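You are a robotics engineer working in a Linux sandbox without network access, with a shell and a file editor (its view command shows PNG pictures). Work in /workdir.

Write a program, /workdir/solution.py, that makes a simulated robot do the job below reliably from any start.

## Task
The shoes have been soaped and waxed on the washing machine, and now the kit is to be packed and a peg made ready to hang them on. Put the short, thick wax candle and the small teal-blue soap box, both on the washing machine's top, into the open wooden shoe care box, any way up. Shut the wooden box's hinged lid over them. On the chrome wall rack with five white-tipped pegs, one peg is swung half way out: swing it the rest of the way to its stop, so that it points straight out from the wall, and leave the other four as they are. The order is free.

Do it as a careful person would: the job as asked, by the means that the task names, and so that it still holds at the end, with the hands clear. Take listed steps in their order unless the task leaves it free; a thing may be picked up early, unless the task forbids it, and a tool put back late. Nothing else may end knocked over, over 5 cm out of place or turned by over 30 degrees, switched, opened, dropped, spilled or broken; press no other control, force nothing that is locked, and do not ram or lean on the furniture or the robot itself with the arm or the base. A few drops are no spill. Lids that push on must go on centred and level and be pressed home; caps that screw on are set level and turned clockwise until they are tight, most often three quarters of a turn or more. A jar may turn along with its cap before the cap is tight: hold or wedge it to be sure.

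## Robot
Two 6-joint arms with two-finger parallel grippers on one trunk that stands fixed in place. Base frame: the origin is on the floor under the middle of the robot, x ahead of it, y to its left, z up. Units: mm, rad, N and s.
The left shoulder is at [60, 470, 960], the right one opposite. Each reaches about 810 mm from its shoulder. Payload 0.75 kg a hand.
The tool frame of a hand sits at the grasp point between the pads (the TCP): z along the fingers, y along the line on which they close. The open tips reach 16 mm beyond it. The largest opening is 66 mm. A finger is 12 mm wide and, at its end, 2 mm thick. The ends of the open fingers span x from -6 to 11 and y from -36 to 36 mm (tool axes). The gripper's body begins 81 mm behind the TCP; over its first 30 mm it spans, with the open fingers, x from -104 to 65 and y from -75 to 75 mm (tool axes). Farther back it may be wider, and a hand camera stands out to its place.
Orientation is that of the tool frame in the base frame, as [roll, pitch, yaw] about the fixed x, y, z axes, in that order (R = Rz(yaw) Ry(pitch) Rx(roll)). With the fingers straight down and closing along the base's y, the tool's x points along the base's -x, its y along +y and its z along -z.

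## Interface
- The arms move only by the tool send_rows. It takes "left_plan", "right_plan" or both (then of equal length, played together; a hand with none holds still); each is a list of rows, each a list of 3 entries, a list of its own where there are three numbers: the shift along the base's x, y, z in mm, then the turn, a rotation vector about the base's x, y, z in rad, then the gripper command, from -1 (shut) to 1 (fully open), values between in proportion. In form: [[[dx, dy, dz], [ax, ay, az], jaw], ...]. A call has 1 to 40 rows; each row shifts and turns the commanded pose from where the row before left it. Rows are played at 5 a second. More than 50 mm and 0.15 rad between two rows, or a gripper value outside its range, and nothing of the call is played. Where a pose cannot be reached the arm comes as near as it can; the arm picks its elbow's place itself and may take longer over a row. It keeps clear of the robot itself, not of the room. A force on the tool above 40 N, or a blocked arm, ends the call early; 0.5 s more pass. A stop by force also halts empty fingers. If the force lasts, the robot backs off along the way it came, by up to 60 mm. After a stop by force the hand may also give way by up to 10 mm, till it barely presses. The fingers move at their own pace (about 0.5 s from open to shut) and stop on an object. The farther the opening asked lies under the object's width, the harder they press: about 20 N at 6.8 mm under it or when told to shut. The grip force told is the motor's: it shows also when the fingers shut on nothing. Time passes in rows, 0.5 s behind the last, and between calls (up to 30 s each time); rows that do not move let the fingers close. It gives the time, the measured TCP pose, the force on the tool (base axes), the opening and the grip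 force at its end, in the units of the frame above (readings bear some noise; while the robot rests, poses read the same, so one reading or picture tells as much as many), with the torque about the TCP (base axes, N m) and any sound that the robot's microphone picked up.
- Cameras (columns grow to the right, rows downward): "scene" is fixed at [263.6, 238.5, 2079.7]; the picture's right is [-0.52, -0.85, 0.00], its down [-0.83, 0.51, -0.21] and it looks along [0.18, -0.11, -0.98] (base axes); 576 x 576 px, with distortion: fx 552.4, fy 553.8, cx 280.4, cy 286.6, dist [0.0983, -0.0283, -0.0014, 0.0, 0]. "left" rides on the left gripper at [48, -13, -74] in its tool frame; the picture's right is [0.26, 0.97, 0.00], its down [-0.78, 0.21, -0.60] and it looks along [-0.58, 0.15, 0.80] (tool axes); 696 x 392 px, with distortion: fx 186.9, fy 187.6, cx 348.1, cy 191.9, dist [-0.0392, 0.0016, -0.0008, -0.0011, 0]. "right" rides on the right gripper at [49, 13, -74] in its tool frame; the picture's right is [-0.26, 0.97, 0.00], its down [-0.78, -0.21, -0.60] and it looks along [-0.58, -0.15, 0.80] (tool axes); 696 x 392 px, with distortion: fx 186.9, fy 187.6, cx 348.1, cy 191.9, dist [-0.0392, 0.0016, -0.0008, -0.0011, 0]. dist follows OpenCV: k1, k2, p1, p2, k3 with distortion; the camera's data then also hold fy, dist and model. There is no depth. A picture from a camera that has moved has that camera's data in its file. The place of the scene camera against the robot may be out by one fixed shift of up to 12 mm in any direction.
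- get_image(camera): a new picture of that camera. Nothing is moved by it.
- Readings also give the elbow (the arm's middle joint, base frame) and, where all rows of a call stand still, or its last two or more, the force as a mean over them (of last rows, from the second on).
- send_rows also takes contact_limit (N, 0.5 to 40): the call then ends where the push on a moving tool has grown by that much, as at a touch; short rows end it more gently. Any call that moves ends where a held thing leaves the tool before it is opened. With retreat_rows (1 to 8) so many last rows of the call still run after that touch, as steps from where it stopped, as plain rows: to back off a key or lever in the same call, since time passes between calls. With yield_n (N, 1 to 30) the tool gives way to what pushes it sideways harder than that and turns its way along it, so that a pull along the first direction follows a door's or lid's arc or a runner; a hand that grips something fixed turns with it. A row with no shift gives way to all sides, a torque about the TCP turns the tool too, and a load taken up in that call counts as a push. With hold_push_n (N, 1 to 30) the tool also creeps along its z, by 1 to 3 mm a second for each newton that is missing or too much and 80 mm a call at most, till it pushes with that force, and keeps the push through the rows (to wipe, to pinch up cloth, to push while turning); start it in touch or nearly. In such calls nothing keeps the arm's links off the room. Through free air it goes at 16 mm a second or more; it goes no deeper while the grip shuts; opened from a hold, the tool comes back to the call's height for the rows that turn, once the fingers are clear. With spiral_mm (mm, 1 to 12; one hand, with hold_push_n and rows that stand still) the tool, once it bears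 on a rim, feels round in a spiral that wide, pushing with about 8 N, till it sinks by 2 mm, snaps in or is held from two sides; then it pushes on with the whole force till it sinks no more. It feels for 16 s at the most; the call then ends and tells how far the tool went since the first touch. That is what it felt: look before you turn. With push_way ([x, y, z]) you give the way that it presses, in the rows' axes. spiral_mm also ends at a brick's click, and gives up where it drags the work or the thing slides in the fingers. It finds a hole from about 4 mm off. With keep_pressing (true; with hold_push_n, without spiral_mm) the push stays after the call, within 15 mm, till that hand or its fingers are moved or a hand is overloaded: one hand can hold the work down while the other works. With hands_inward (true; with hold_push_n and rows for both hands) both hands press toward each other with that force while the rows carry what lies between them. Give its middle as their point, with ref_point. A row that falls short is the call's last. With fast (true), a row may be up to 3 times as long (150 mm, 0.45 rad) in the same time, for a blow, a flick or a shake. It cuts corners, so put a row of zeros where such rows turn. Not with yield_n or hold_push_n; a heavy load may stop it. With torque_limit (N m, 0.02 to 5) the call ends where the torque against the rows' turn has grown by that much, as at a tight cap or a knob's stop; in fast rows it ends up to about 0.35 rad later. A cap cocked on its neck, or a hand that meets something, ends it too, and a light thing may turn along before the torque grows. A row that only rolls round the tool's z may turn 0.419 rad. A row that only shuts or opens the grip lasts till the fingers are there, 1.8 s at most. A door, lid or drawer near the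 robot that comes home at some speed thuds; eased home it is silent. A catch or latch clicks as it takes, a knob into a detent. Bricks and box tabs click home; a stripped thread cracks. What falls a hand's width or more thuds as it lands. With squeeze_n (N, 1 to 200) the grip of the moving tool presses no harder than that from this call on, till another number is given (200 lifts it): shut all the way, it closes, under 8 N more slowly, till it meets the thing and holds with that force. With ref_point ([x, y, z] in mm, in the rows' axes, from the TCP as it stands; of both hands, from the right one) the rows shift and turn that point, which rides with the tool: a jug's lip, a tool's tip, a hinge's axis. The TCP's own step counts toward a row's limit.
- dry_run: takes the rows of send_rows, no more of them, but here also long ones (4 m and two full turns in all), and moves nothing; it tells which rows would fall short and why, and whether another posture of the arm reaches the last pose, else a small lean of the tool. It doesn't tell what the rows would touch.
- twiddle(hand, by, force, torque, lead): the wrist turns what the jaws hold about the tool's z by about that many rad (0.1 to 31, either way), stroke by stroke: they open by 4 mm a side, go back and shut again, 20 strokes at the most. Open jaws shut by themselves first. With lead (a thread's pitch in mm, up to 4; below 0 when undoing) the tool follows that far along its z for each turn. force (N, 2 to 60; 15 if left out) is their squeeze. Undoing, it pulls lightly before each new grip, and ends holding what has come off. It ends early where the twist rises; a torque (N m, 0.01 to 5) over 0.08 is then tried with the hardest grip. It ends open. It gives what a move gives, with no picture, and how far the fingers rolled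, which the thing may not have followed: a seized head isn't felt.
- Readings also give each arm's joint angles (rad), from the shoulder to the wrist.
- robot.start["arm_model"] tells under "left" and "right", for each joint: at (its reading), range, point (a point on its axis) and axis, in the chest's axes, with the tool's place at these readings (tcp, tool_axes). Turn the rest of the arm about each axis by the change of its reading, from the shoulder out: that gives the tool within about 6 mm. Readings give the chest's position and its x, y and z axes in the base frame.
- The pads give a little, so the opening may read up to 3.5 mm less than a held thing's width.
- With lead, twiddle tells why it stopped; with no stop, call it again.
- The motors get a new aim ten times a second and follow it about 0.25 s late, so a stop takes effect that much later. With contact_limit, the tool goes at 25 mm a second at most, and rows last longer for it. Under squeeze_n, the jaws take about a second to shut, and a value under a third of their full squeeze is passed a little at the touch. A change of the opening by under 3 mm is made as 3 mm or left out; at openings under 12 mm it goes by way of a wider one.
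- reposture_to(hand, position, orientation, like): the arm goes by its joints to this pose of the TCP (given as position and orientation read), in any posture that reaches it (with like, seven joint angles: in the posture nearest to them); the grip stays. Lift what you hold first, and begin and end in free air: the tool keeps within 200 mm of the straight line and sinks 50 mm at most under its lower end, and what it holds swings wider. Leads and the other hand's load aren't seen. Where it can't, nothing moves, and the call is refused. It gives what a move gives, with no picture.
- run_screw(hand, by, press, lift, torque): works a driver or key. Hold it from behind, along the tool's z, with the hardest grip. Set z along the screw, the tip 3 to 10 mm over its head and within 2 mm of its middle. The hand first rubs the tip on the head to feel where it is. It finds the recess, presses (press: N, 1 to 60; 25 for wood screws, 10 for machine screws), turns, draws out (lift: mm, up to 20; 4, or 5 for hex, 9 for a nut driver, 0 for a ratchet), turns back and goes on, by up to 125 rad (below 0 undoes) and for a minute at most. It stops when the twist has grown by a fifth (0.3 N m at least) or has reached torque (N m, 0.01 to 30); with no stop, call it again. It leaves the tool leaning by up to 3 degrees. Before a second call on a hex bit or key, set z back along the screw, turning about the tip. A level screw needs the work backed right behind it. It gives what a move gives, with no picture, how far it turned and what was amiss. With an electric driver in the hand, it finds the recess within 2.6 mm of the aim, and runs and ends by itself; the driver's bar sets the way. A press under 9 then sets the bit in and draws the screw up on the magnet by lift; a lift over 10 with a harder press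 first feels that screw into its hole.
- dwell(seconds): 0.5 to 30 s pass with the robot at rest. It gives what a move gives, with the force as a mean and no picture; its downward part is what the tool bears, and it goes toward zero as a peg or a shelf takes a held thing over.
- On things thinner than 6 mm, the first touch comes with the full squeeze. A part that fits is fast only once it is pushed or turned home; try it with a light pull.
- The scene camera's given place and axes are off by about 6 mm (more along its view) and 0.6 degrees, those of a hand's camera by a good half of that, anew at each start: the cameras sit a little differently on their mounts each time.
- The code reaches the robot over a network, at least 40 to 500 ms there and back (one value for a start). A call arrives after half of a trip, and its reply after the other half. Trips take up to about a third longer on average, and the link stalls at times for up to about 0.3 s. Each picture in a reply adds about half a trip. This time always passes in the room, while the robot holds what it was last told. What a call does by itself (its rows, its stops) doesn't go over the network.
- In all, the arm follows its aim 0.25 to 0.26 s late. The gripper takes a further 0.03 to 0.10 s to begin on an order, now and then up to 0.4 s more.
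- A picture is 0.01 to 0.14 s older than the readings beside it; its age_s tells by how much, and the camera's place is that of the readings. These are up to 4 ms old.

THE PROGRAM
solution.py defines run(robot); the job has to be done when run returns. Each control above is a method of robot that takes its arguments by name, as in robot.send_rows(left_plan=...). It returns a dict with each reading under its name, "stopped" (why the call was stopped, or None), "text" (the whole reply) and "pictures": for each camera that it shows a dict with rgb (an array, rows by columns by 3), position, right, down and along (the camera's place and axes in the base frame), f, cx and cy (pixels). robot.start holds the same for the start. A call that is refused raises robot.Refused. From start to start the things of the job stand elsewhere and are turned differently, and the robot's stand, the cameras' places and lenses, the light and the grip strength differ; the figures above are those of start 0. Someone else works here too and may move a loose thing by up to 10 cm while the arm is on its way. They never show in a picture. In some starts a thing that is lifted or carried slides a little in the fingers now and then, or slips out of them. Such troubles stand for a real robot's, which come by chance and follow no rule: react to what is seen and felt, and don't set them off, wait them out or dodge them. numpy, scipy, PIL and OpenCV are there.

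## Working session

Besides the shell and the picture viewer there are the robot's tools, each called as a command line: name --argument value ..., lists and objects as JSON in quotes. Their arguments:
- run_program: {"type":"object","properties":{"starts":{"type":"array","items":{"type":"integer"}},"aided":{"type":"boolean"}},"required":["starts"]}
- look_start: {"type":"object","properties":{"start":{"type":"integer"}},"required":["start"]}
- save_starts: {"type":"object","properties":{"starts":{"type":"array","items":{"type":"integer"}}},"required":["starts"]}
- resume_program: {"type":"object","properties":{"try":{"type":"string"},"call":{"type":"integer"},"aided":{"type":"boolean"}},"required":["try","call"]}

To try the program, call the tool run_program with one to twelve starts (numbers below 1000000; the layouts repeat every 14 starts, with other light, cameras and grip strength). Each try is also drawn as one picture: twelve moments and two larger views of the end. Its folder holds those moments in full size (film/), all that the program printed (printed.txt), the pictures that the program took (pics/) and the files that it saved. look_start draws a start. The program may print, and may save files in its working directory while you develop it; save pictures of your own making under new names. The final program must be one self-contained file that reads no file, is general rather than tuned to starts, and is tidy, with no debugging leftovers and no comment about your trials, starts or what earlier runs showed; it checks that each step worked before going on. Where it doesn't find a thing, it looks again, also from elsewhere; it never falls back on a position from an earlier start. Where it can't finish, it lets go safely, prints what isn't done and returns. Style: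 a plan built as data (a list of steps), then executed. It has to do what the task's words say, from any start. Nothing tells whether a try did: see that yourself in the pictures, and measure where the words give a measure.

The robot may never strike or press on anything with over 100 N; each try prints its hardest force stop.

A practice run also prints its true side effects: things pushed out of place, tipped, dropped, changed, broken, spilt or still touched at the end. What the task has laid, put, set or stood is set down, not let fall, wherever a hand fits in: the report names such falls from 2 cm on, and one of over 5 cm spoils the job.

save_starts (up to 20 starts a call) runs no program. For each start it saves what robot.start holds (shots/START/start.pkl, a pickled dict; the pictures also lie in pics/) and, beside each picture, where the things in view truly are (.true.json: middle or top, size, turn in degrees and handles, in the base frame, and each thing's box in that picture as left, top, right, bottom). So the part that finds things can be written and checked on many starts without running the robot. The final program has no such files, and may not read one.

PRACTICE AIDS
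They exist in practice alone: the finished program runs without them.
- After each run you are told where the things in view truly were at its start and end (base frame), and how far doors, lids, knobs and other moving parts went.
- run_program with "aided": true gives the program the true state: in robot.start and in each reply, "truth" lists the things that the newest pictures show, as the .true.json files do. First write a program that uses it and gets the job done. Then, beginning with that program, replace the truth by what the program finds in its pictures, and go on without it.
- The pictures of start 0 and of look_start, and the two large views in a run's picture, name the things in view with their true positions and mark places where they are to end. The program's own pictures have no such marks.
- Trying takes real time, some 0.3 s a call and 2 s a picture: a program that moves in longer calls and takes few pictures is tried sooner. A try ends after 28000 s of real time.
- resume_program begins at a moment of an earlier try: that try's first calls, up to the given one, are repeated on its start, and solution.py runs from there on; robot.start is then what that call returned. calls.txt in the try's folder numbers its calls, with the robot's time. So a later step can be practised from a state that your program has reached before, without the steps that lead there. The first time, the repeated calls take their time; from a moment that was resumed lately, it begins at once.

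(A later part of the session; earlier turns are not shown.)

```bash
cd /workdir/dev; cat p3_world.py
```

```text
# ---------------------------------------------------------------- what is where

# What is estimated, with the doubt about each number before it is seen.
# Cameras and hands: the shift and turn from where they are read to where they are.
# Box: x, y, heading. Soap and candle: x, y, heading, height over the top. Peg: tip and heading.
DOUBTS = {"scene": [9] * 3 + [0.6 * DEG] * 3, "left": [4] * 3 + [3 * DEG] * 3, "right": [4] * 3 + [3 * DEG] * 3,
          "top": [15], "box": [60, 60, 20 * DEG], "lid": [4 * DEG],
          "soap": [50, 50, 25 * DEG, 2], "candle": [50, 50, 25 * DEG, 2], "peg": [50, 50, 50, 1 * DEG]}
# How far each may be expected to wander from one picture to the next.
DRIFTS = {"scene": [1] * 3 + [0.03 * DEG] * 3, "box": [3, 3, 1 * DEG], "lid": [0.5 * DEG],
          "soap": [6, 6, 6 * DEG, 0.5], "candle": [6, 6, 6 * DEG, 0.5]}
SLOTS = dict(zip(DOUBTS, np.split(np.arange(sum(map(len, DOUBTS.values()))),
                                  np.cumsum([len(doubt) for doubt in DOUBTS.values()]))))
GOOD_FIT = {"box": 0.6, "soap": 0.5, "candle": 0.55}
CLEAR_TIP, CLEAR_ROD, CLEAR_OUTLINE = 0.08, 0.06, 0.4
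NEAR_SIGHT, OTHER_SIDE = 350.0, 12 * DEG

# A picture with what the robot knew as it was taken: the camera in the tool frame, the tool as read,
# and a function that gives the bodies of the robot that may hide things.
Shot = namedtuple("Shot", "view mount tool shades")


class World:
    """A Kalman filter over the places of the things and the errors of the cameras and hands."""

    def __init__(self):
        self.state = np.zeros(sum(map(len, DOUBTS.values())))
        self.state[SLOTS["top"]], self.state[SLOTS["lid"]] = WORKTOP_HEIGHT, LID_OPEN
        self.spread = np.diag(np.concatenate(list(DOUBTS.values())) ** 2)
        self.known, self.sure, self.rests, self.first_sights = set(), set(), {}, {}

    def __getitem__(self, name):
        values = self.state[SLOTS[name]]
        return values if len(values) > 1 else values[0]

    def clone(self):
        return copy.deepcopy(self)

    def adopt(self, other):
        self.__dict__.update(other.__dict__)

    def forget(self, name):
        self.known.discard(name)
        self.sure.discard(name)
        self.first_sights.pop(name, None)

    def plant(self, name, values, rest=None):
        """Start the estimate of one thing afresh."""
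        self.forget(name)
        slot = SLOTS[name]
        self.state[slot] = values
        self.spread[slot, :] = self.spread[:, slot] = 0
        self.spread[slot, slot] = np.square(DOUBTS[name])
        self.known.add(name)
        self.rests[name] = rest

    def loosen(self, name, doubts):
        self.spread[SLOTS[name], SLOTS[name]] += np.square(doubts)

    def follow_arm(self, side, joint_change):
        """The error of a hand's reading changes with the posture: forget part of it."""
        slot = SLOTS[side]
        kept = np.exp(-np.repeat([0.08 + 0.5 * joint_change, 0.01 + 0.1 * joint_change + 0.2 * joint_change ** 2], 3))
        self.state[slot] *= kept
        self.spread[slot, :] *= kept[:, None]
        self.spread[:, slot] *= kept
        self.loosen(side, DOUBTS[side] * np.sqrt(1 - kept ** 2))

    def pose(self, name):
        if name == "box":
            x, y, heading = self["box"]
            return Pose(np.array([x, y, self["top"]]), rz(heading))
        if name == "lid":
            return self.lid_at(self["lid"])
        if name == "peg":
            return Pose(self["peg"][:3], rz(self["peg"][3]))
        x, y, heading, lift = self[name]
        heading *= not self.is_round(name)
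        half_height = abs(self.rests[name][2]) @ SHAPES[name].high
        return Pose(np.array([x, y, self["top"] + lift + half_height]), rz(heading) @ self.rests[name])

    def is_round(self, name):
        return name == "candle" and self.rests[name][2, 2] > 0.5

    def lid_at(self, angle):
        return self.pose("box").times(Pose(HINGE, rx(-angle)))

    def peg_at(self, swung):
        pivot = Pose(np.array([PEG_LENGTH, 0, 0]), np.eye(3))
        return self.pose("peg").times(Pose(pivot.p, rz(swung))).times(pivot.inverse())

    def bodies(self, name):
        if name not in self.known:
            return []
        if name == "box":
            pose = self.pose("box")
            return [Body(name, s, pose) for s in BOX_WALLS + [BOX_BOTTOM]] + [Body(name, LID, self.pose("lid"))]
        return [Body(name, PEG if name == "peg" else SHAPES[name], self.pose(name))]

    def all_bodies(self, but=None):
        return [body for name in ("box", "soap", "candle", "peg") if name != but for body in self.bodies(name)]

    def ground(self, height=0.0):
        return Body("top", GROUND, Pose(UP * (self["top"] + height), np.eye(3)))

    def over_box(self, point):
        return bool(np.all(abs(self.pose("box").local(point)[:2]) < BOX_INSIDE))

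    def true_pose(self, side, read):
        return read.moved(self[side])

    def read_pose(self, side, true):
        return true.moved(-self[side])

    def eye(self, shot):
        if shot.mount is None:
            return shot.view.given.moved(self["scene"])
        return self.true_pose(shot.view.camera, shot.tool).times(shot.mount)

    def outline(self, shot, name):
        """The points of a thing's outline that the picture should show: body, point, pixel and way outward."""
        view, eye, own = shot.view, self.eye(shot), self.bodies(name)
        others = self.all_bodies(but=name) + shot.shades(self)
        parts = []
        for k, (_, shape, pose) in enumerate(own):
            sight = pose.local(eye.p) - shape.edge
            shows_a, shows_b = ((np.sum(sight * normal, 1) > 0) & (abs(normal @ PRINTED.get(name, np.zeros(3))) < 0.5)
                                for normal in (shape.normal_a, shape.normal_b))
            rim = shows_a != shows_b
            near, far = np.where(shows_a[:, None], [shape.normal_a, shape.normal_b], [shape.normal_b, shape.normal_a])
            away = (far - near * np.sum(near * far, 1)[:, None])[rim]
            points = pose.carry(shape.edge[rim])
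            pixels, across = view.outward(eye, points, shape.tangent[rim] @ pose.R.T, away @ pose.R.T)
            parts.append((np.full(len(points), k), shape.edge[rim], pixels, across, length(points - eye.p)))
        body, point, pixel, across, distance = map(np.concatenate, zip(*parts))
        keep = view.shows(pixel)
        if keep.any():
            outside, inside = (view.rays(eye, (pixel + step * across)[keep]) for step in (2.5, -1.0))
            hidden = np.minimum(depths(eye.p, outside, others), depths(eye.p, inside, others)).min(0)
            free = (depths(eye.p, outside, own).min(0) >= 1e6) | (name in PRINTED)
            keep[keep] = (hidden > distance[keep] - 3) & free
        return body[keep], point[keep], pixel[keep], across[keep]

    def update(self, names, residuals, prior, scale):
        """Fit the named parts of the state to the residuals; the rest follows by its correlation."""
        free = np.concatenate([SLOTS[name] for name in names])
        mean, spread = prior

        def at(values):
            self.state[free] = values
            return residuals()

        before = spread[np.ix_(free, free)]
        values, after = robust_fit(at, self.state[free], mean[free], before, scale)
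        gain = np.linalg.solve(before, spread[free]).T
        self.state = mean + gain @ (values - mean[free])
        self.spread = spread - gain @ (before - after) @ gain.T

    def fit(self, shot, name, reaches):
        """Draw a thing's outline onto the picture's edges. Gives the share of it that then matches."""
        prior, view = (self.state.copy(), self.spread.copy()), shot.view
        for reach in reaches:
            body, point, pixel, across = self.outline(shot, name)
            if len(body) < 10:
                return 0.0
            found, good = view.edges(name, pixel, across, reach)

            def residuals():
                poses = [b.pose for b in self.bodies(name)]
                points = (np.einsum("nij,nj->ni", np.array([p.R for p in poses])[body], point)
                          + np.array([p.p for p in poses])[body])
                return np.sum((view.project(self.eye(shot), points) - found) * across, axis=1)[good]

            self.update([view.camera, "top", name] + ["lid"] * (name == "box"), residuals, prior, max(reach / 4, 0.8))
        slack = 1.0 + 1.2 * view.focus[0] / length(self.pose(name).p - self.eye(shot).p)
        return float(np.sum(ramp(abs(residuals()), 1.5 * slack, 0.5 * slack)) / (len(body) + 3))

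    def seeds(self, shot, name):
        """Places near the height of the top where the picture has the thing's colour."""
        view, eye = shot.view, self.eye(shot)
        level = self["top"] + (BOX_RIM if name == "box" else 40)
        if name == "candle":
            step, corner = 3.0, self.pose("box").p[:2] - 400
            grid = np.mgrid[0:800:step, 0:800:step].T + corner
            pixels = view.project(eye, np.c_[grid.reshape(-1, 2), np.full(grid.size // 2, level)]).reshape(grid.shape)
            plan = view.read(view.maps[name] * (view.warm > 0.02), pixels) * view.shows(pixels)
            places = view.spots(plan, 22 / step, 5)[0] * step + corner
            return [np.r_[place, level] for place in places]
        mask = ndimage.binary_opening(view.maps[name] > 0.6, iterations=2 if name == "box" else 1)
        labels, count = ndimage.label(ndimage.binary_closing(mask, iterations=3))
        areas, seeds = np.bincount(labels.ravel())[1:], []
        for label in np.argsort(-areas)[:4] + 1:
            ray = view.rays(eye, ndimage.center_of_mass(labels == label)[::-1])[0]
            distance = (level - eye.p[2]) / min(ray[2], -1e-3)
            place, area = eye.p + distance * ray, areas[label - 1] * (distance / view.focus[0]) ** 2
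            if area > (12000 if name == "box" else 300) and length(place[:2]) < 1100:
                seeds.append(place)
        return seeds

    def search(self, shot, name):
        """Look for a thing all over the picture. Gives the best fit's score and the world that goes with it."""
        trials = []
        for seed in self.seeds(shot, name):
            if name == "box":
                starts = [(np.r_[seed[:2], a * DEG], None, 1.0) for a in range(0, 360, 20)]
            else:
                lift = BOX_FLOOR if self.over_box(seed) else 0
                starts = [(np.r_[seed[:2], a * DEG, lift], rest, 0.92 if k else 1.0)
                          for k, rest in enumerate(RESTS[name])
                          for a in (range(0, 180, 45) if k or name == "soap" else [0])]
            for values, rest, liking in starts:
                trial = self.clone()
                trial.plant(name, values, rest)
                score = trial.fit(shot, name, (30, 20, 12, 6) if name == "box" else (14, 8, 5))
                trials.append((score * liking, liking, trial.state[SLOTS[name]], rest))
        best = (0.0, self)
        for _, liking, values, rest in sorted(trials, key=lambda t: -t[0])[:4]:
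            trial = self.clone()
            if name != "box":
                values[3] = BOX_FLOOR if self.over_box(np.r_[values[:2], 0]) else 0
            trial.plant(name, values, rest)
            score = trial.fit(shot, name, (12, 8, 5, 3, 3) if name == "box" else (6, 4, 3, 3)) * liking
            if score > best[0] and trial.plausible(shot, name) and trial.share_shown(shot, name) > 0.5:
                best = (score, trial)
        return best

    def plausible(self, shot, name):
        """Whether a fitted thing has its colour inside its outline and stands where a thing can stand."""
        _, _, pixel, across = self.outline(shot, name)
        if len(pixel) < 14:
            return False
        view, inside = shot.view, pixel - 3.5 * across
        if name == "box":
            return np.mean(view.read(view.maps[name], inside)) > 0.5
        pose = self.pose(name)
        walls = min(b.shape.distance(b.pose.local(pose.p[None]))[0] for b in self.bodies("box"))
        if name == "soap":
            return walls > 8 and np.mean(view.read(view.maps[name], inside)) > 0.45
        return walls > 8 and np.median(view.read(view.warm, inside)) > 0.06 and np.median(view.read(view.light, inside)) > 0.5

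    def share_shown(self, shot, name):
        """How much of a thing would be in the picture and not behind something else."""
        if name not in self.known:
            return 0.0
        eye, points = self.eye(shot), np.vstack([b.pose.carry(b.shape.edge[::3]) for b in self.bodies(name)])
        return np.mean(shot.view.shows(shot.view.project(eye, points))
                       & unshaded(eye.p, points, self.all_bodies(but=name) + shot.shades(self)))

    def observe(self, shot, names, sought=None):
        """Take in a picture. Gives the names of the things that it showed for sure."""
        for name, drift in DRIFTS.items():
            self.loosen(name, drift)
        seen = set()
        for name in names:
            if name != "box" and "box" not in self.known:
                break
            share, score, best = self.share_shown(shot, name), 0.0, self
            if share > (0.1 if name == "box" else 0.35):
                best = self.clone()
                wide = (24, 16, 10) if name == "box" else (14, 9)
                score = best.fit(shot, name, wide + (6, 4, 3, 3)) * best.plausible(shot, name)
            if score < GOOD_FIT[name] + 0.1 and (share > 0.6 or name == sought or name not in self.known):
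                other_score, other = self.search(shot, name)
                if other_score > max(score, GOOD_FIT[name]) + 0.08:
                    score, best = other_score, other
            if score > GOOD_FIT[name]:
                self.adopt(best)
                self.vouch(shot, name)
                seen.add(name)
        return seen & self.sure

    def vouch(self, shot, name):
        """A thing that a picture shows is sure if it is near, or if it was seen there from another side before."""
        sight = self.pose(name).p - self.eye(shot).p
        first = self.first_sights.setdefault(name, sight / length(sight))
        if length(sight) < NEAR_SIGHT or first @ sight < np.cos(OTHER_SIDE) * length(sight):
            self.sure.add(name)

    def find_lid(self, shot):
        """Fit the lid anew after it was moved. Tells whether the picture shows how it stands."""
        trials = []
        for angle in np.arange(0, 111, 10) * DEG:
            trial = self.clone()
            trial.plant("lid", angle)
            trials.append((trial.fit(shot, "box", (12, 8, 5, 3, 3)), trial))
        score, best = max(trials, key=lambda pair: pair[0])
        if score > GOOD_FIT["box"]:
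            self.adopt(best)
        return score > GOOD_FIT["box"]

    def peg_heading(self, sightings, headings):
        """The heading in which a rod runs most clearly from the tip as each picture has it, and how clearly."""
        contrasts = []
        for shot, tip in sightings:
            eye, shades = self.eye(shot), shot.shades(self)
            contrasts.append([shot.view.rod_contrast(eye, tip, heading, shades) for heading in headings])
        best = ndimage.gaussian_filter1d(np.sum(contrasts, axis=0), 1.0).argmax()
        return headings[best], np.max(contrasts, axis=0)[best]

    def find_peg(self, shots):
        """Look for a white tip that three pictures agree on, at the end of a rod that is part way out."""
        bundles = []
        for shot in shots:
            pixels, contrasts = map(np.concatenate, zip(*(shot.view.tips(radius, 14) for radius in (2.8, 4.2))))
            if len(pixels):
                bundles.append((shot, self.eye(shot).p, shot.view.rays(self.eye(shot), pixels), contrasts))
        tips = []
        for (_, a, rays_a, _), (_, b, rays_b, _) in itertools.combinations(bundles, 2):
            for ray_a, ray_b in itertools.product(rays_a, rays_b):
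                far_a, far_b = np.linalg.lstsq(np.c_[ray_a, -ray_b], b - a, rcond=None)[0]
                one, other = a + far_a * ray_a, b + far_b * ray_b
                if (min(far_a, far_b) > 80 and ray_a @ ray_b < 0.9 and length(one - other) < 22
                        and 150 < one[2] - self["top"] < 600 and 300 < one[0] < 800
                        and all(length(one - tip) > 12 for tip in tips)):
                    tips.append((one + other) / 2)
        pegs = []
        for tip in tips:
            sightings, support = [], 0.0
            for shot, origin, rays, contrasts in bundles:
                nearest = origin + rays * (rays @ (tip - origin))[:, None]
                merits = contrasts * ramp(length(nearest - tip), 22, 6)
                if merits.max() > CLEAR_TIP / 2:
                    sightings.append((shot, nearest[merits.argmax()]))
                    support += merits.max()
            if len(sightings) >= 3:
                heading, contrast = self.peg_heading(sightings, np.arange(-76, 77, 1.0) * DEG)
                if contrast > CLEAR_ROD and 15 * DEG < abs(heading) < 70 * DEG:
                    pegs.append((support * contrast, np.r_[tip, heading], sightings))
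        for _, values, sightings in sorted(pegs, key=lambda peg: -peg[0])[:3]:
            trial = self.clone()
            trial.plant("peg", values)
            for shot, tip in sightings:
                trial.fit_tip(shot, shot.view.project(self.eye(shot), tip)[0])
            if trial.follow_peg(shots[0], (3, 3, 1)) is not None and length(trial["peg"][:3] - values[:3]) < 25:
                self.adopt(trial)
                return True
        return False

    def fit_tip(self, shot, pixel):
        """Take in where a picture has the peg's tip. Gives the place on that line of sight nearest to the estimate."""
        def nearest():
            eye = self.eye(shot)
            ray = shot.view.rays(eye, pixel)[0]
            return eye.p + ray * (ray @ (self["peg"][:3] - eye.p))

        def residuals():
            return shot.view.project(self.eye(shot), self["peg"][:3])[0] - pixel

        prior = (self.state.copy(), self.spread.copy())
        self.state[SLOTS["peg"][:3]] = nearest()
        self.update([shot.view.camera, "peg"], residuals, prior, 1.0)
        return nearest()

    def follow_peg(self, shot, doubts):
        """Look for the peg's white tip near where it should be. Gives its place as this picture has it, or None."""
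        view, eye, peg = shot.view, self.eye(shot), self.pose("peg")
        cap = peg.carry(TIP)
        if not view.shows(view.project(eye, cap)).all() or not unshaded(eye.p, peg.p[None], shot.shades(self))[0]:
            return None
        across = np.array([rz(a)[:2, 0] for a in np.arange(32) * np.pi / 16])
        rim, sight = cap[(view.project(eye, cap) @ across.T).argmax(0)], peg.p - eye.p
        sideways = np.linalg.svd(sight[None])[2][1:]
        offsets = np.mgrid[-48:48.1:1.2, -48:48.1:1.2].reshape(2, -1).T @ sideways
        shifts = np.vstack([(sight + offsets) * depth - sight for depth in (0.9, 1.0, 1.1)])
        rims = view.project(eye, (rim + shifts[:, None]).reshape(-1, 3)).reshape(len(shifts), -1, 2)
        scores = view.cap_scores(rims, across) * np.tile(1 - (length(offsets) / 90) ** 2, 3)
        if scores.max() < CLEAR_OUTLINE:
            return None
        self.loosen("peg", [*doubts, 0])
        return self.fit_tip(shot, view.project(eye, peg.p + offsets[scores.argmax() % len(offsets)])[0])

    def swing_peg(self, angle):
        self.state[SLOTS["peg"]] = np.r_[self.peg_at(angle).p, self["peg"][3] + angle]

    def measure_peg(self, shot):
        """Look for the peg along its arc, and measure its heading. Tells whether the picture showed it."""
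        for angle in np.array([0, -12, 12, -24, 24, -36, 36]) * DEG:
            trial = self.clone()
            trial.swing_peg(angle)
            tip = trial.follow_peg(shot, (20, 20, 1))
            if tip is not None:
                heading, contrast = trial.peg_heading([(shot, tip)], trial["peg"][3] + np.arange(-14, 14.1, 0.5) * DEG)
                if contrast > CLEAR_ROD:
                    trial.state[SLOTS["peg"][3]] = heading
                    self.adopt(trial)
                    return True
        return False
```

```bash
cd /workdir/dev; cat p4_arm.py p5_plans.py
```

```text
# ---------------------------------------------------------------- the arms

UPPER_ARM_LENGTH, UPPER_ARM_BEND, FOREARM_LENGTH, HAND_LENGTH = 305.8, 0.196, 300.0, 199.8
ROOMY = 25.0  # the clearance wanted on free ways
CREEP_STEP = 2.0


class Arm:
    """One arm. Its poses are true ones, as far as they are known; its joint angles are as read."""

    def __init__(self, robot, world, side):
        model = robot.start["arm_model"][side]
        self.robot, self.world, self.side = robot, world, side
        self.sense = -1 if side == "left" else 1
        self.shoulder = np.add(robot.start["chest position"], model["point"][1])
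        self.limits = np.delete(model["range"], 2, axis=0) + [0.07, -0.07]
        self.limits[[2, 4], 0] = 0.6, 0.3  # neither the elbow nor the wrist is ever quite straight
        self.take_reading(robot.start)
        self.aim, self.home, self.opening, self.held = self.read, self.read, FULL_OPENING, None
        view = View(side, robot.start["pictures"][side])
        self.given_mount = self.read.inverse().times(view.given)
        self.mount = camera_mount(view, self.read, self.width)

    def take_reading(self, reply):
        orientation = Rotation.from_euler("xyz", reply[self.side + "_orientation"]).as_matrix()
        self.read = Pose(np.array(reply[self.side + "_position"], float), orientation)
        self.joints = np.delete(reply[self.side + "_joint angles"], 2)
        self.width = reply[self.side + "_width"]

    @property
    def pose(self):
        return self.world.true_pose(self.side, self.read)

    def links(self, q):
        """The frames of the upper arm, the forearm, the wrist and the tool at these joint angles."""
        waist = rz(self.sense * q[0])
        upper = Pose(self.shoulder, waist @ ry(q[1] + UPPER_ARM_BEND))
        fore = Pose(upper.carry(UPPER_ARM_LENGTH * UP), waist @ ry(q[1] + q[2]))
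        wrist = Pose(fore.p, fore.R @ rz(self.sense * q[3]))
        hand = Pose(fore.carry(FOREARM_LENGTH * UP), wrist.R @ ry(q[4]) @ rz(self.sense * q[5]))
        return upper, fore, wrist, hand.backed(-HAND_LENGTH)

    def pose_at(self, q):
        return self.world.true_pose(self.side, self.links(q)[-1])

    def solve(self, pose):
        """The joint angles for a pose, or None if it is out of easy reach."""
        read = self.world.read_pose(self.side, pose)
        span = read.backed(HAND_LENGTH).p - self.shoulder
        a, b, c = UPPER_ARM_LENGTH, FOREARM_LENGTH, length(span)
        if not abs(a - b) < c < a + b:
            return None
        slope = np.arctan2(length(span[:2]), span[2])
        upper = slope - np.arccos((a * a + c * c - b * b) / (2 * a * c)) - UPPER_ARM_BEND
        fore = slope + np.arccos((b * b + c * c - a * a) / (2 * b * c))
        m = (rz(bearing(span)) @ ry(fore)).T @ read.R
        q = np.array([self.sense * bearing(span), upper, fore - upper, self.sense * np.arctan2(m[1, 2], m[0, 2]),
                      np.arccos(np.clip(m[2, 2], -1, 1)), self.sense * np.arctan2(m[2, 1], -m[2, 0])])
        return q if np.all((q > self.limits[:, 0]) & (q < self.limits[:, 1])) else None

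    def leaned(self, pose, angle):
        """The pose with the fingers swung away from the shoulder by this angle."""
        return Pose(pose.p, turn(-angle * rz(bearing(pose.p - self.shoulder))[:, 1]) @ pose.R)

    def raised(self, pose, height):
        """Joint angles that bring the hand up to this height, leaning it no more than it takes."""
        pose = pose.shifted(UP * max(height - pose.p[2], 0))
        solutions = (self.solve(self.leaned(pose, angle * DEG)) for angle in range(0, 51, 5))
        return next((q for q in solutions if q is not None), None)

    def finger_bodies(self, pose, opening, shapes=FINGERS):
        return [Body("finger", shape, pose.shifted(side * opening / 2 * pose.R[:, 1])) for side, shape in shapes.items()]

    def held_bodies(self, pose, held):
        return [Body(held.name, held.shape, pose.times(held.pose))] if held else []

    def link_bodies(self, q):
        upper, fore, wrist, _ = self.links(q)
        pose = self.pose_at(q)
        return ([Body("arm", UPPER_ARM, upper), Body("arm", FOREARM[0], fore), Body("arm", FOREARM[1], wrist)]
                + [Body("arm", shape, pose) for shape in PALM + [HAND_CAMERA]])

    def room(self, pose, opening=None, held=None, but=None, enough=ROOMY):
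        """The clearance that the arm, its fingers and a held thing would have at a pose."""
        q = self.solve(pose)
        return -np.inf if q is None else self.room_at(q, opening, held, but, enough)

    def room_at(self, q, opening=None, held=None, but=None, enough=ROOMY):
        pose, obstacles = self.pose_at(q), self.world.all_bodies(but)
        fingers = self.finger_bodies(pose, self.width if opening is None else opening)
        enough = clearance(fingers, obstacles + [self.world.ground(-4)], enough)
        enough = clearance(self.link_bodies(q), obstacles + [self.world.ground(LOW_CLUTTER)], enough)
        return clearance(self.held_bodies(pose, held), obstacles, enough) if held else enough

    def find_way(self, goal):
        """The shortest way with room to spare: direct, or by one or two poses higher up or nearer the shoulder."""
        start, end, here = self.joints, self.solve(goal), self.pose
        require(end is not None, "a pose is out of reach")
        most = min(self.room_at(q, held=self.held) for q in (start, end))
        lowest = min(here.p[2], goal.p[2], self.world["top"] + 150)
        vias = [self.solve(pose.backed(distance)) for pose in (here, goal) for distance in (50, 100)]
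        for pose, pull, height in itertools.product(map(self.pose_at, np.linspace(start, end, 4)),
                                                    (0, 0.2, 0.4), (200, 270, 320, 360, 400)):
            vias.append(self.raised(pose.shifted(pull * (self.shoulder - pose.p) * [1, 1, 0]), self.world["top"] + height))
        stops = np.array([start, end] + list({tuple(q) for q in vias if q is not None}))
        counts = (abs(stops[:, None] - stops) @ [25, 25, 20, 8, 10, 5]).astype(int) + 1
        leg_rooms = {}

        def leg(a, b):
            return np.linspace(stops[a], stops[b], counts[a, b] + 1)[1:]

        def room(q):
            return min(self.pose_at(q).p[2] - lowest + ROOMY + 10, self.room_at(q, held=self.held, enough=most))

        def leg_room(a, b, floor):
            if (a, b) not in leg_rooms:
                leg_rooms[a, b] = least((room(q) for k in (0, 4, 2, 6, 1, 3, 5, 7) for q in leg(a, b)[::-1][k::8]), floor)
            return leg_rooms[a, b]

        def merit(way, floor):
            legs = list(zip(way, way[1:]))
            return least((leg_room(a, b, floor) for a, b in legs[::2] + legs[1::2]), floor)

        ways = [(0, 1)] + [(0, *between, 1) for k in (1, 2) for between in itertools.permutations(range(2, len(stops)), k)]
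        way = best_of([(0.1 * counts[way[:-1], way[1:]].sum() + len(way), way) for way in ways],
                      merit, most, min(most - 4, 10))
        require(way, "there is no free way")
        return [self.pose_at(q) for a, b in zip(way, way[1:]) for q in leg(a, b)]

    def play(self, poses, pace=30.0, **options):
        """Pass through the poses at up to `pace` mm a row, easing in and out. Gives why it was stopped, or None."""
        path = [self.aim] + [self.world.read_pose(self.side, pose) for pose in poses]
        steps = np.array([a.to(b) for a, b in zip(path, path[1:])])
        due = np.r_[0, np.cumsum(np.maximum(length(steps[:, :3]), 300 * length(steps[:, 3:])) / pace + 1e-6)]
        for count in itertools.count(1):
            speeds = np.minimum(np.minimum(np.arange(1, count + 1), np.arange(count, 0, -1)) / 3, 1)
            if speeds.sum() >= due[-1]:
                break
        places = np.interp(np.cumsum(speeds) / speeds.sum() * due[-1], due, np.arange(len(path)))
        segments = np.minimum(places.astype(int), len(steps) - 1)
        marks = [self.aim] + [path[k].moved(steps[k] * (place - k)) for k, place in zip(segments, places)]
        rows = [a.to(b) for a, b in zip(marks, marks[1:])]
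        for first in range(0, len(rows), 40):
            stopped = self.send(rows[first:first + 40], marks[min(first + 40, len(rows))], **options)
            if stopped:
                return stopped
        return None

    def send(self, rows, aim, **options):
        jaw = 2 * self.opening / FULL_OPENING - 1
        plan = [[row[:3].tolist(), row[3:].tolist(), jaw] for row in rows]
        before = self.joints
        reply = self.robot.send_rows(**{self.side + "_plan": plan}, **options)
        self.take_reading(reply)
        self.world.follow_arm(self.side, length((self.joints - before)[:5]))
        stopped = reply["stopped"] or ("it fell short" if length(self.read.p - aim.p) > 45 else None)
        self.aim = self.read if stopped else aim
        return stopped

    def follow(self, poses, pace=30.0):
        """Pass through the poses in free air."""
        stopped = self.play(poses, pace)
        if self.held and self.width < self.held.shape.high.min():
            self.held = None
            raise Trouble("the thing slipped out of the fingers")
        require(not stopped, f"the arm was stopped: {stopped}")
        self.aim = self.aim.moved(0.5 * self.aim.to(self.read))

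    def slide(self, pose, pace=20.0):
        self.follow([pose], pace)

    def settle(self, pose, tolerance):
        """Make up for the sag and the friction of the joints till the hand is at the pose."""
        for _ in range(4):
            miss = self.pose.to(pose)
            if length(miss[:3]) < tolerance and length(miss[3:]) < 0.7 * tolerance * DEG:
                break
            self.aim = self.read
            self.slide(pose)
        return length(self.pose.to(pose)[:3])

    def creep(self, poses, run_in):
        """Go through poses a short step apart till the hand lags or its grip slides. Tells whether it was held up.

        The first `run_in` steps may be used up by the friction of the joints."""
        places, width = [self.read.p], self.width
        for count, pose in enumerate(poses):
            aim = self.world.read_pose(self.side, pose)
            way = self.aim.to(aim)
            if self.send([way / 2] * 2, aim) or self.width < width - 1.2:
                return True
            places.append(self.read.p)
            if count > run_in and (places[-1] - places[-3]) @ way[:3] < 0.7 * way[:3] @ way[:3]:
                return True
        return False

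    def set_opening(self, opening):
        if opening != self.opening:
            self.opening = opening
            self.send([np.zeros(6)] * 2, self.aim)

    def withdraw(self):
        """Leave a tight spot in a straight line: backwards, upwards, or between the two."""
        here, now = self.pose, self.room_at(self.joints, held=self.held)
        if now >= ROOMY - 8:
            return
        back = -here.R[:, 2]
        exits = [(0.03 * distance + cost, here.shifted(distance * way / length(way)))
                 for distance in (30, 60, 90, 120, 160, 200) for cost, way in ((0, back), (1, back + UP), (2, UP))]

        def merit(goal, floor):
            rooms = [self.room(pose, held=self.held) for pose in here.line(goal, 6)]
            return rooms[-1] + 3 * min(min(rooms) - now + 2, 0) if min(rooms) > -np.inf else -np.inf

        goal = best_of(exits, merit, ROOMY, now)
        if goal is not None:
            self.slide(goal)

    def travel(self, goal, opening=FULL_OPENING):
        """Go to a pose in the open; an empty hand comes with this opening."""
        self.withdraw()
        if not self.held:
            self.set_opening(opening)
        self.follow(self.find_way(goal), 30.0 if self.held else 40.0)


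# ---------------------------------------------------------------- how to take hold

SNUG = 14.0  # the clearance wanted where the hand goes in between things
GRIP_DEPTH, RELEASE_SLACK, SPOT_HOVER = 12.0, 11.0, 140.0
LID_PUSH_RADIUS, PEG_GRIP, PEG_HOVER = 128.0, 22.0, 110.0
LID_AJAR = 2 * DEG  # from here on the lid is eased home
EASY_ELBOW = 1.0  # with a straighter elbow, the friction of the joints reads as a large force
PEG_OVERSWING = 11 * DEG  # how far beyond square to the wall the stop is felt for

# The tool's pose in the thing's frame, the thing as it will sit in the hand, the least and the greatest
# width at which the fingers may close on it, and the opening to come with.
Grasp = namedtuple("Grasp", "tool held widths opening")


def twist(arm, pose, yaw):
    """By how many degrees a hand of this yaw is turned from its easiest."""
    return abs((yaw - bearing(pose.p - arm.shoulder) + np.pi) % (2 * np.pi) - np.pi) / DEG


def plan_grasp(arm, name):
    """The most upright grasp across a thing's narrow side that leaves the hand room."""
    world = arm.world
    thing, half = world.pose(name), SHAPES[name].high
    across = min((k for k in range(3) if abs(thing.R[2, k]) < 0.5), key=lambda k: half[k])
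    width = 2 * half[across] + 2
    yaws = bearing(thing.R[:, across]) + np.arange(90, 450, 15 if world.is_round(name) else 180) * DEG
    point = thing.p + UP * (abs(thing.R[2]) @ half - GRIP_DEPTH)
    options = [(0.15 * abs(pitch) + 0.15 * abs(roll) + 0.008 * roll ** 2
                + 0.012 * twist(arm, thing, yaw) + 0.02 * (FULL_OPENING - opening),
                (yaw, pitch * DEG, roll * DEG, opening))
               for yaw in yaws for pitch in range(-40, 41, 10) for roll in range(-30, 31, 6)
               for opening in {min(width + slack, FULL_OPENING) for slack in (13, 19, 26)}]

    def grasp_of(option):
        yaw, pitch, roll, opening = option
        tool, square = (Pose(point, rz(yaw) @ FINGERS_DOWN @ rx(r) @ ry(pitch)).times(Pose(-PAD, np.eye(3)))
                        for r in (roll, 0))
        between = tool.local(thing.carry(SHAPES[name].edge))
        between = between[between[:, 2] < FINGERTIP[2], 1]
        tool = tool.shifted(tool.R[:, 1] * (between.max() + between.min()) / 2)
        held = Body(name, SHAPES[name], square.inverse().times(thing))
        widths = (width - 6, np.ptp(between) + 9)
        return Grasp(thing.inverse().times(tool), held, widths, opening), (opening - np.ptp(between)) / 2

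    def merit(option, floor):
        grasp, play = grasp_of(option)
        most = min(SNUG, play + 3)
        return grasp_room(arm, grasp, most, floor) if most > floor else most

    option = best_of(options, merit, SNUG, 0)
    require(option, f"there is no room to take the {name}")
    return grasp_of(option)[0]


def grasp_room(arm, grasp, most, floor=-np.inf):
    tool = arm.world.pose(grasp.held.name).times(grasp.tool)
    return least((arm.room(tool.backed(d), grasp.opening, grasp.held if d > 30 else None, grasp.held.name, most)
                  for d in (0, 80, 35, 17, 57)), floor)


def plan_spot(arm, opening, leave_room):
    """Where and how to set the held thing down in the box: the tool's pose in the box's frame."""
    world, held = arm.world, arm.held
    box = world.pose("box")
    far = -np.sign(box.local(arm.shoulder)[0])
    thing_up = held.pose.R @ world.rests[held.name][2]
    held_pitch = np.arctan2(thing_up[0], -thing_up[2])
    options = []
    for yaw, pitch, along, across in itertools.product(
            np.add.outer([0, 90, 180, 270], [-20, 0, 20]).ravel() * DEG,
            {round(share * held_pitch, 2) for share in (0, 0.5, 1)}, (0, 8, 16, 24), (-7, 0, 7)):
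        tool = Pose(np.zeros(3), ry(-far * along * DEG) @ rx(across * DEG) @ rz(yaw) @ FINGERS_DOWN @ ry(pitch))
        corners = tool.times(held.pose).carry(held.shape.corners)
        height = BOX_FLOOR - corners[:, 2].min()
        points = np.vstack([corners] + [b.pose.carry(b.shape.edge) for b in arm.finger_bodies(tool, opening)])
        points = points[points[:, 2] < BOX_RIM - height]
        at_rim = points + np.outer((BOX_RIM - height - points[:, 2]) / tool.R[2, 2], tool.R[:, 2])
        swept = np.vstack([points, at_rim])[:, :2]
        low, high = -BOX_INSIDE + SNUG - swept.min(0), BOX_INSIDE - SNUG - swept.max(0)
        if np.any(high - low < -2 * (SNUG - 4)):
            continue
        low, high = np.minimum(low, (low + high) / 2), np.maximum(high, (low + high) / 2)
        cost = (0.15 * np.arccos(min((tool.R @ thing_up)[2], 1)) / DEG + 0.05 * np.arccos(-tool.R[2, 2]) / DEG
                + 0.005 * twist(arm, box, world["box"][2] + yaw))
        for x, y, drop in itertools.product(np.r_[low[0] - 5, np.linspace(low[0], high[0], 7), high[0] + 5],
                                            np.linspace(low[1], high[1], 1 + int(min((high[1] - low[1]) / 6, 3))),
                                            (0, 6, 12)):
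            options.append((cost + 1.2 * drop + 0.15 * leave_room * max(45 - far * x, 0),
                            Pose(np.array([x, y, height + drop]), tool.R)))

    spot = best_of(options, lambda spot, floor: spot_room(arm, spot, opening, floor), SNUG, 1)
    require(spot, f"there is no room for the {held.name} in the box")
    return spot


def spot_room(arm, spot, opening, floor=-np.inf):
    tool = arm.world.pose("box").times(spot)
    return least((arm.room(tool.backed(d), opening, arm.held if d else None, enough=SNUG)
                  for d in (0, SPOT_HOVER, 18, 70, 42, 105)), floor)


def plan_lid(arm):
    """Poses that bring the shut fingertips in behind the lid and carry it down its arc till it is nearly shut."""
    world = arm.world
    angles = np.linspace(max(world["lid"], LID_AJAR), LID_AJAR, 2 + int(max(world["lid"], 0) / (8 * DEG)))
    behind = world.lid_at(min(angles[0], 90 * DEG)).R[:, 2]
    others = [b for b in world.all_bodies() if b.shape is not LID] + [world.ground(LOW_CLUTTER)]

    def poses_of(option):
        offset, yaw, lean, run_up = option
        poses = []
        for angle in angles:
            point = world.lid_at(angle).carry([offset, -LID_PUSH_RADIUS, LID_THICKNESS])
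            pose = Pose(point, rz(bearing(point - arm.shoulder) + yaw) @ FINGERS_DOWN)
            poses.append(arm.leaned(pose, lean * ramp(angle, -30 * DEG, 70 * DEG)).times(Pose(-FINGERTIP, np.eye(3))))
        return [poses[0].shifted(run_up * behind)] + poses

    def rooms(poses):
        yield arm.room(poses[0], 0)
        yield ROOMY * min(arm.solve(poses[0])[2] / EASY_ELBOW, 1)
        for angle, pose in zip(angles, poses[1:]):
            q = arm.solve(pose)
            lids = [Body("lid", shape, world.lid_at(max(angle - ahead * DEG, 0)))
                    for ahead in (0, 12, 24) for shape in (LID, CLASP)]
            yield -np.inf if q is None else clearance(arm.link_bodies(q), others + lids, ROOMY)
        yield ROOMY if arm.raised(poses[0], world["top"] + 320) is not None else 0

    options = [(0.04 * abs(offset) + 0.02 * abs(yaw) + 0.1 * lean + 0.03 * run_up, (offset, yaw * DEG, lean * DEG, run_up))
               for offset in (-90, -60, 60, 90) for yaw in range(-90, 91, 30)
               for lean in range(0, 51, 10) for run_up in (50, 70, 90)]
    option = best_of(options, lambda option, floor: least(rooms(poses_of(option)), floor), ROOMY, 5)
    require(option, "there is no room to shut the lid")
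    return poses_of(option)


def peg_grasp(arm, style, swung=0.0):
    """The level hand with one finger over the peg and one under it, once the peg has swung by this much."""
    point, (skew, roll) = arm.world.peg_at(swung).carry([PEG_GRIP, 0, 0]), style
    return Pose(point, rz(bearing(point - arm.shoulder) + skew) @ ry(90 * DEG) @ rz(roll)).times(Pose(-PAD, np.eye(3)))


def plan_swing(arm, sense):
    """The way of holding the peg with which this arm swings it farthest, and by how much."""
    swings = np.arange(0, max(PEG_OVERSWING - sense * arm.world["peg"][3], 0) + 2 * DEG, 2 * DEG)

    def span(style):
        grasp = peg_grasp(arm, style)
        if min(arm.room(grasp.backed(d), FULL_OPENING, but="peg") for d in (PEG_HOVER, PEG_HOVER / 2)) < SNUG:
            return -1.0
        reached = -1.0
        for swung in swings:
            pose = peg_grasp(arm, style, sense * swung)
            rod = arm.world.peg_at(sense * swung).R[:, 0]
            if rod @ pose.R[:, 2] < -0.1 or arm.room(pose, FULL_OPENING, but="peg") < SNUG:
                break
            reached = swung
        return reached

    styles = itertools.product(np.array([24, -24, 19, -19, 30, -30, 14, -14, 38, -38]) * DEG, (90 * DEG, -90 * DEG))
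    return max(((style, span(style)) for style in styles), key=lambda pair: pair[1])
```

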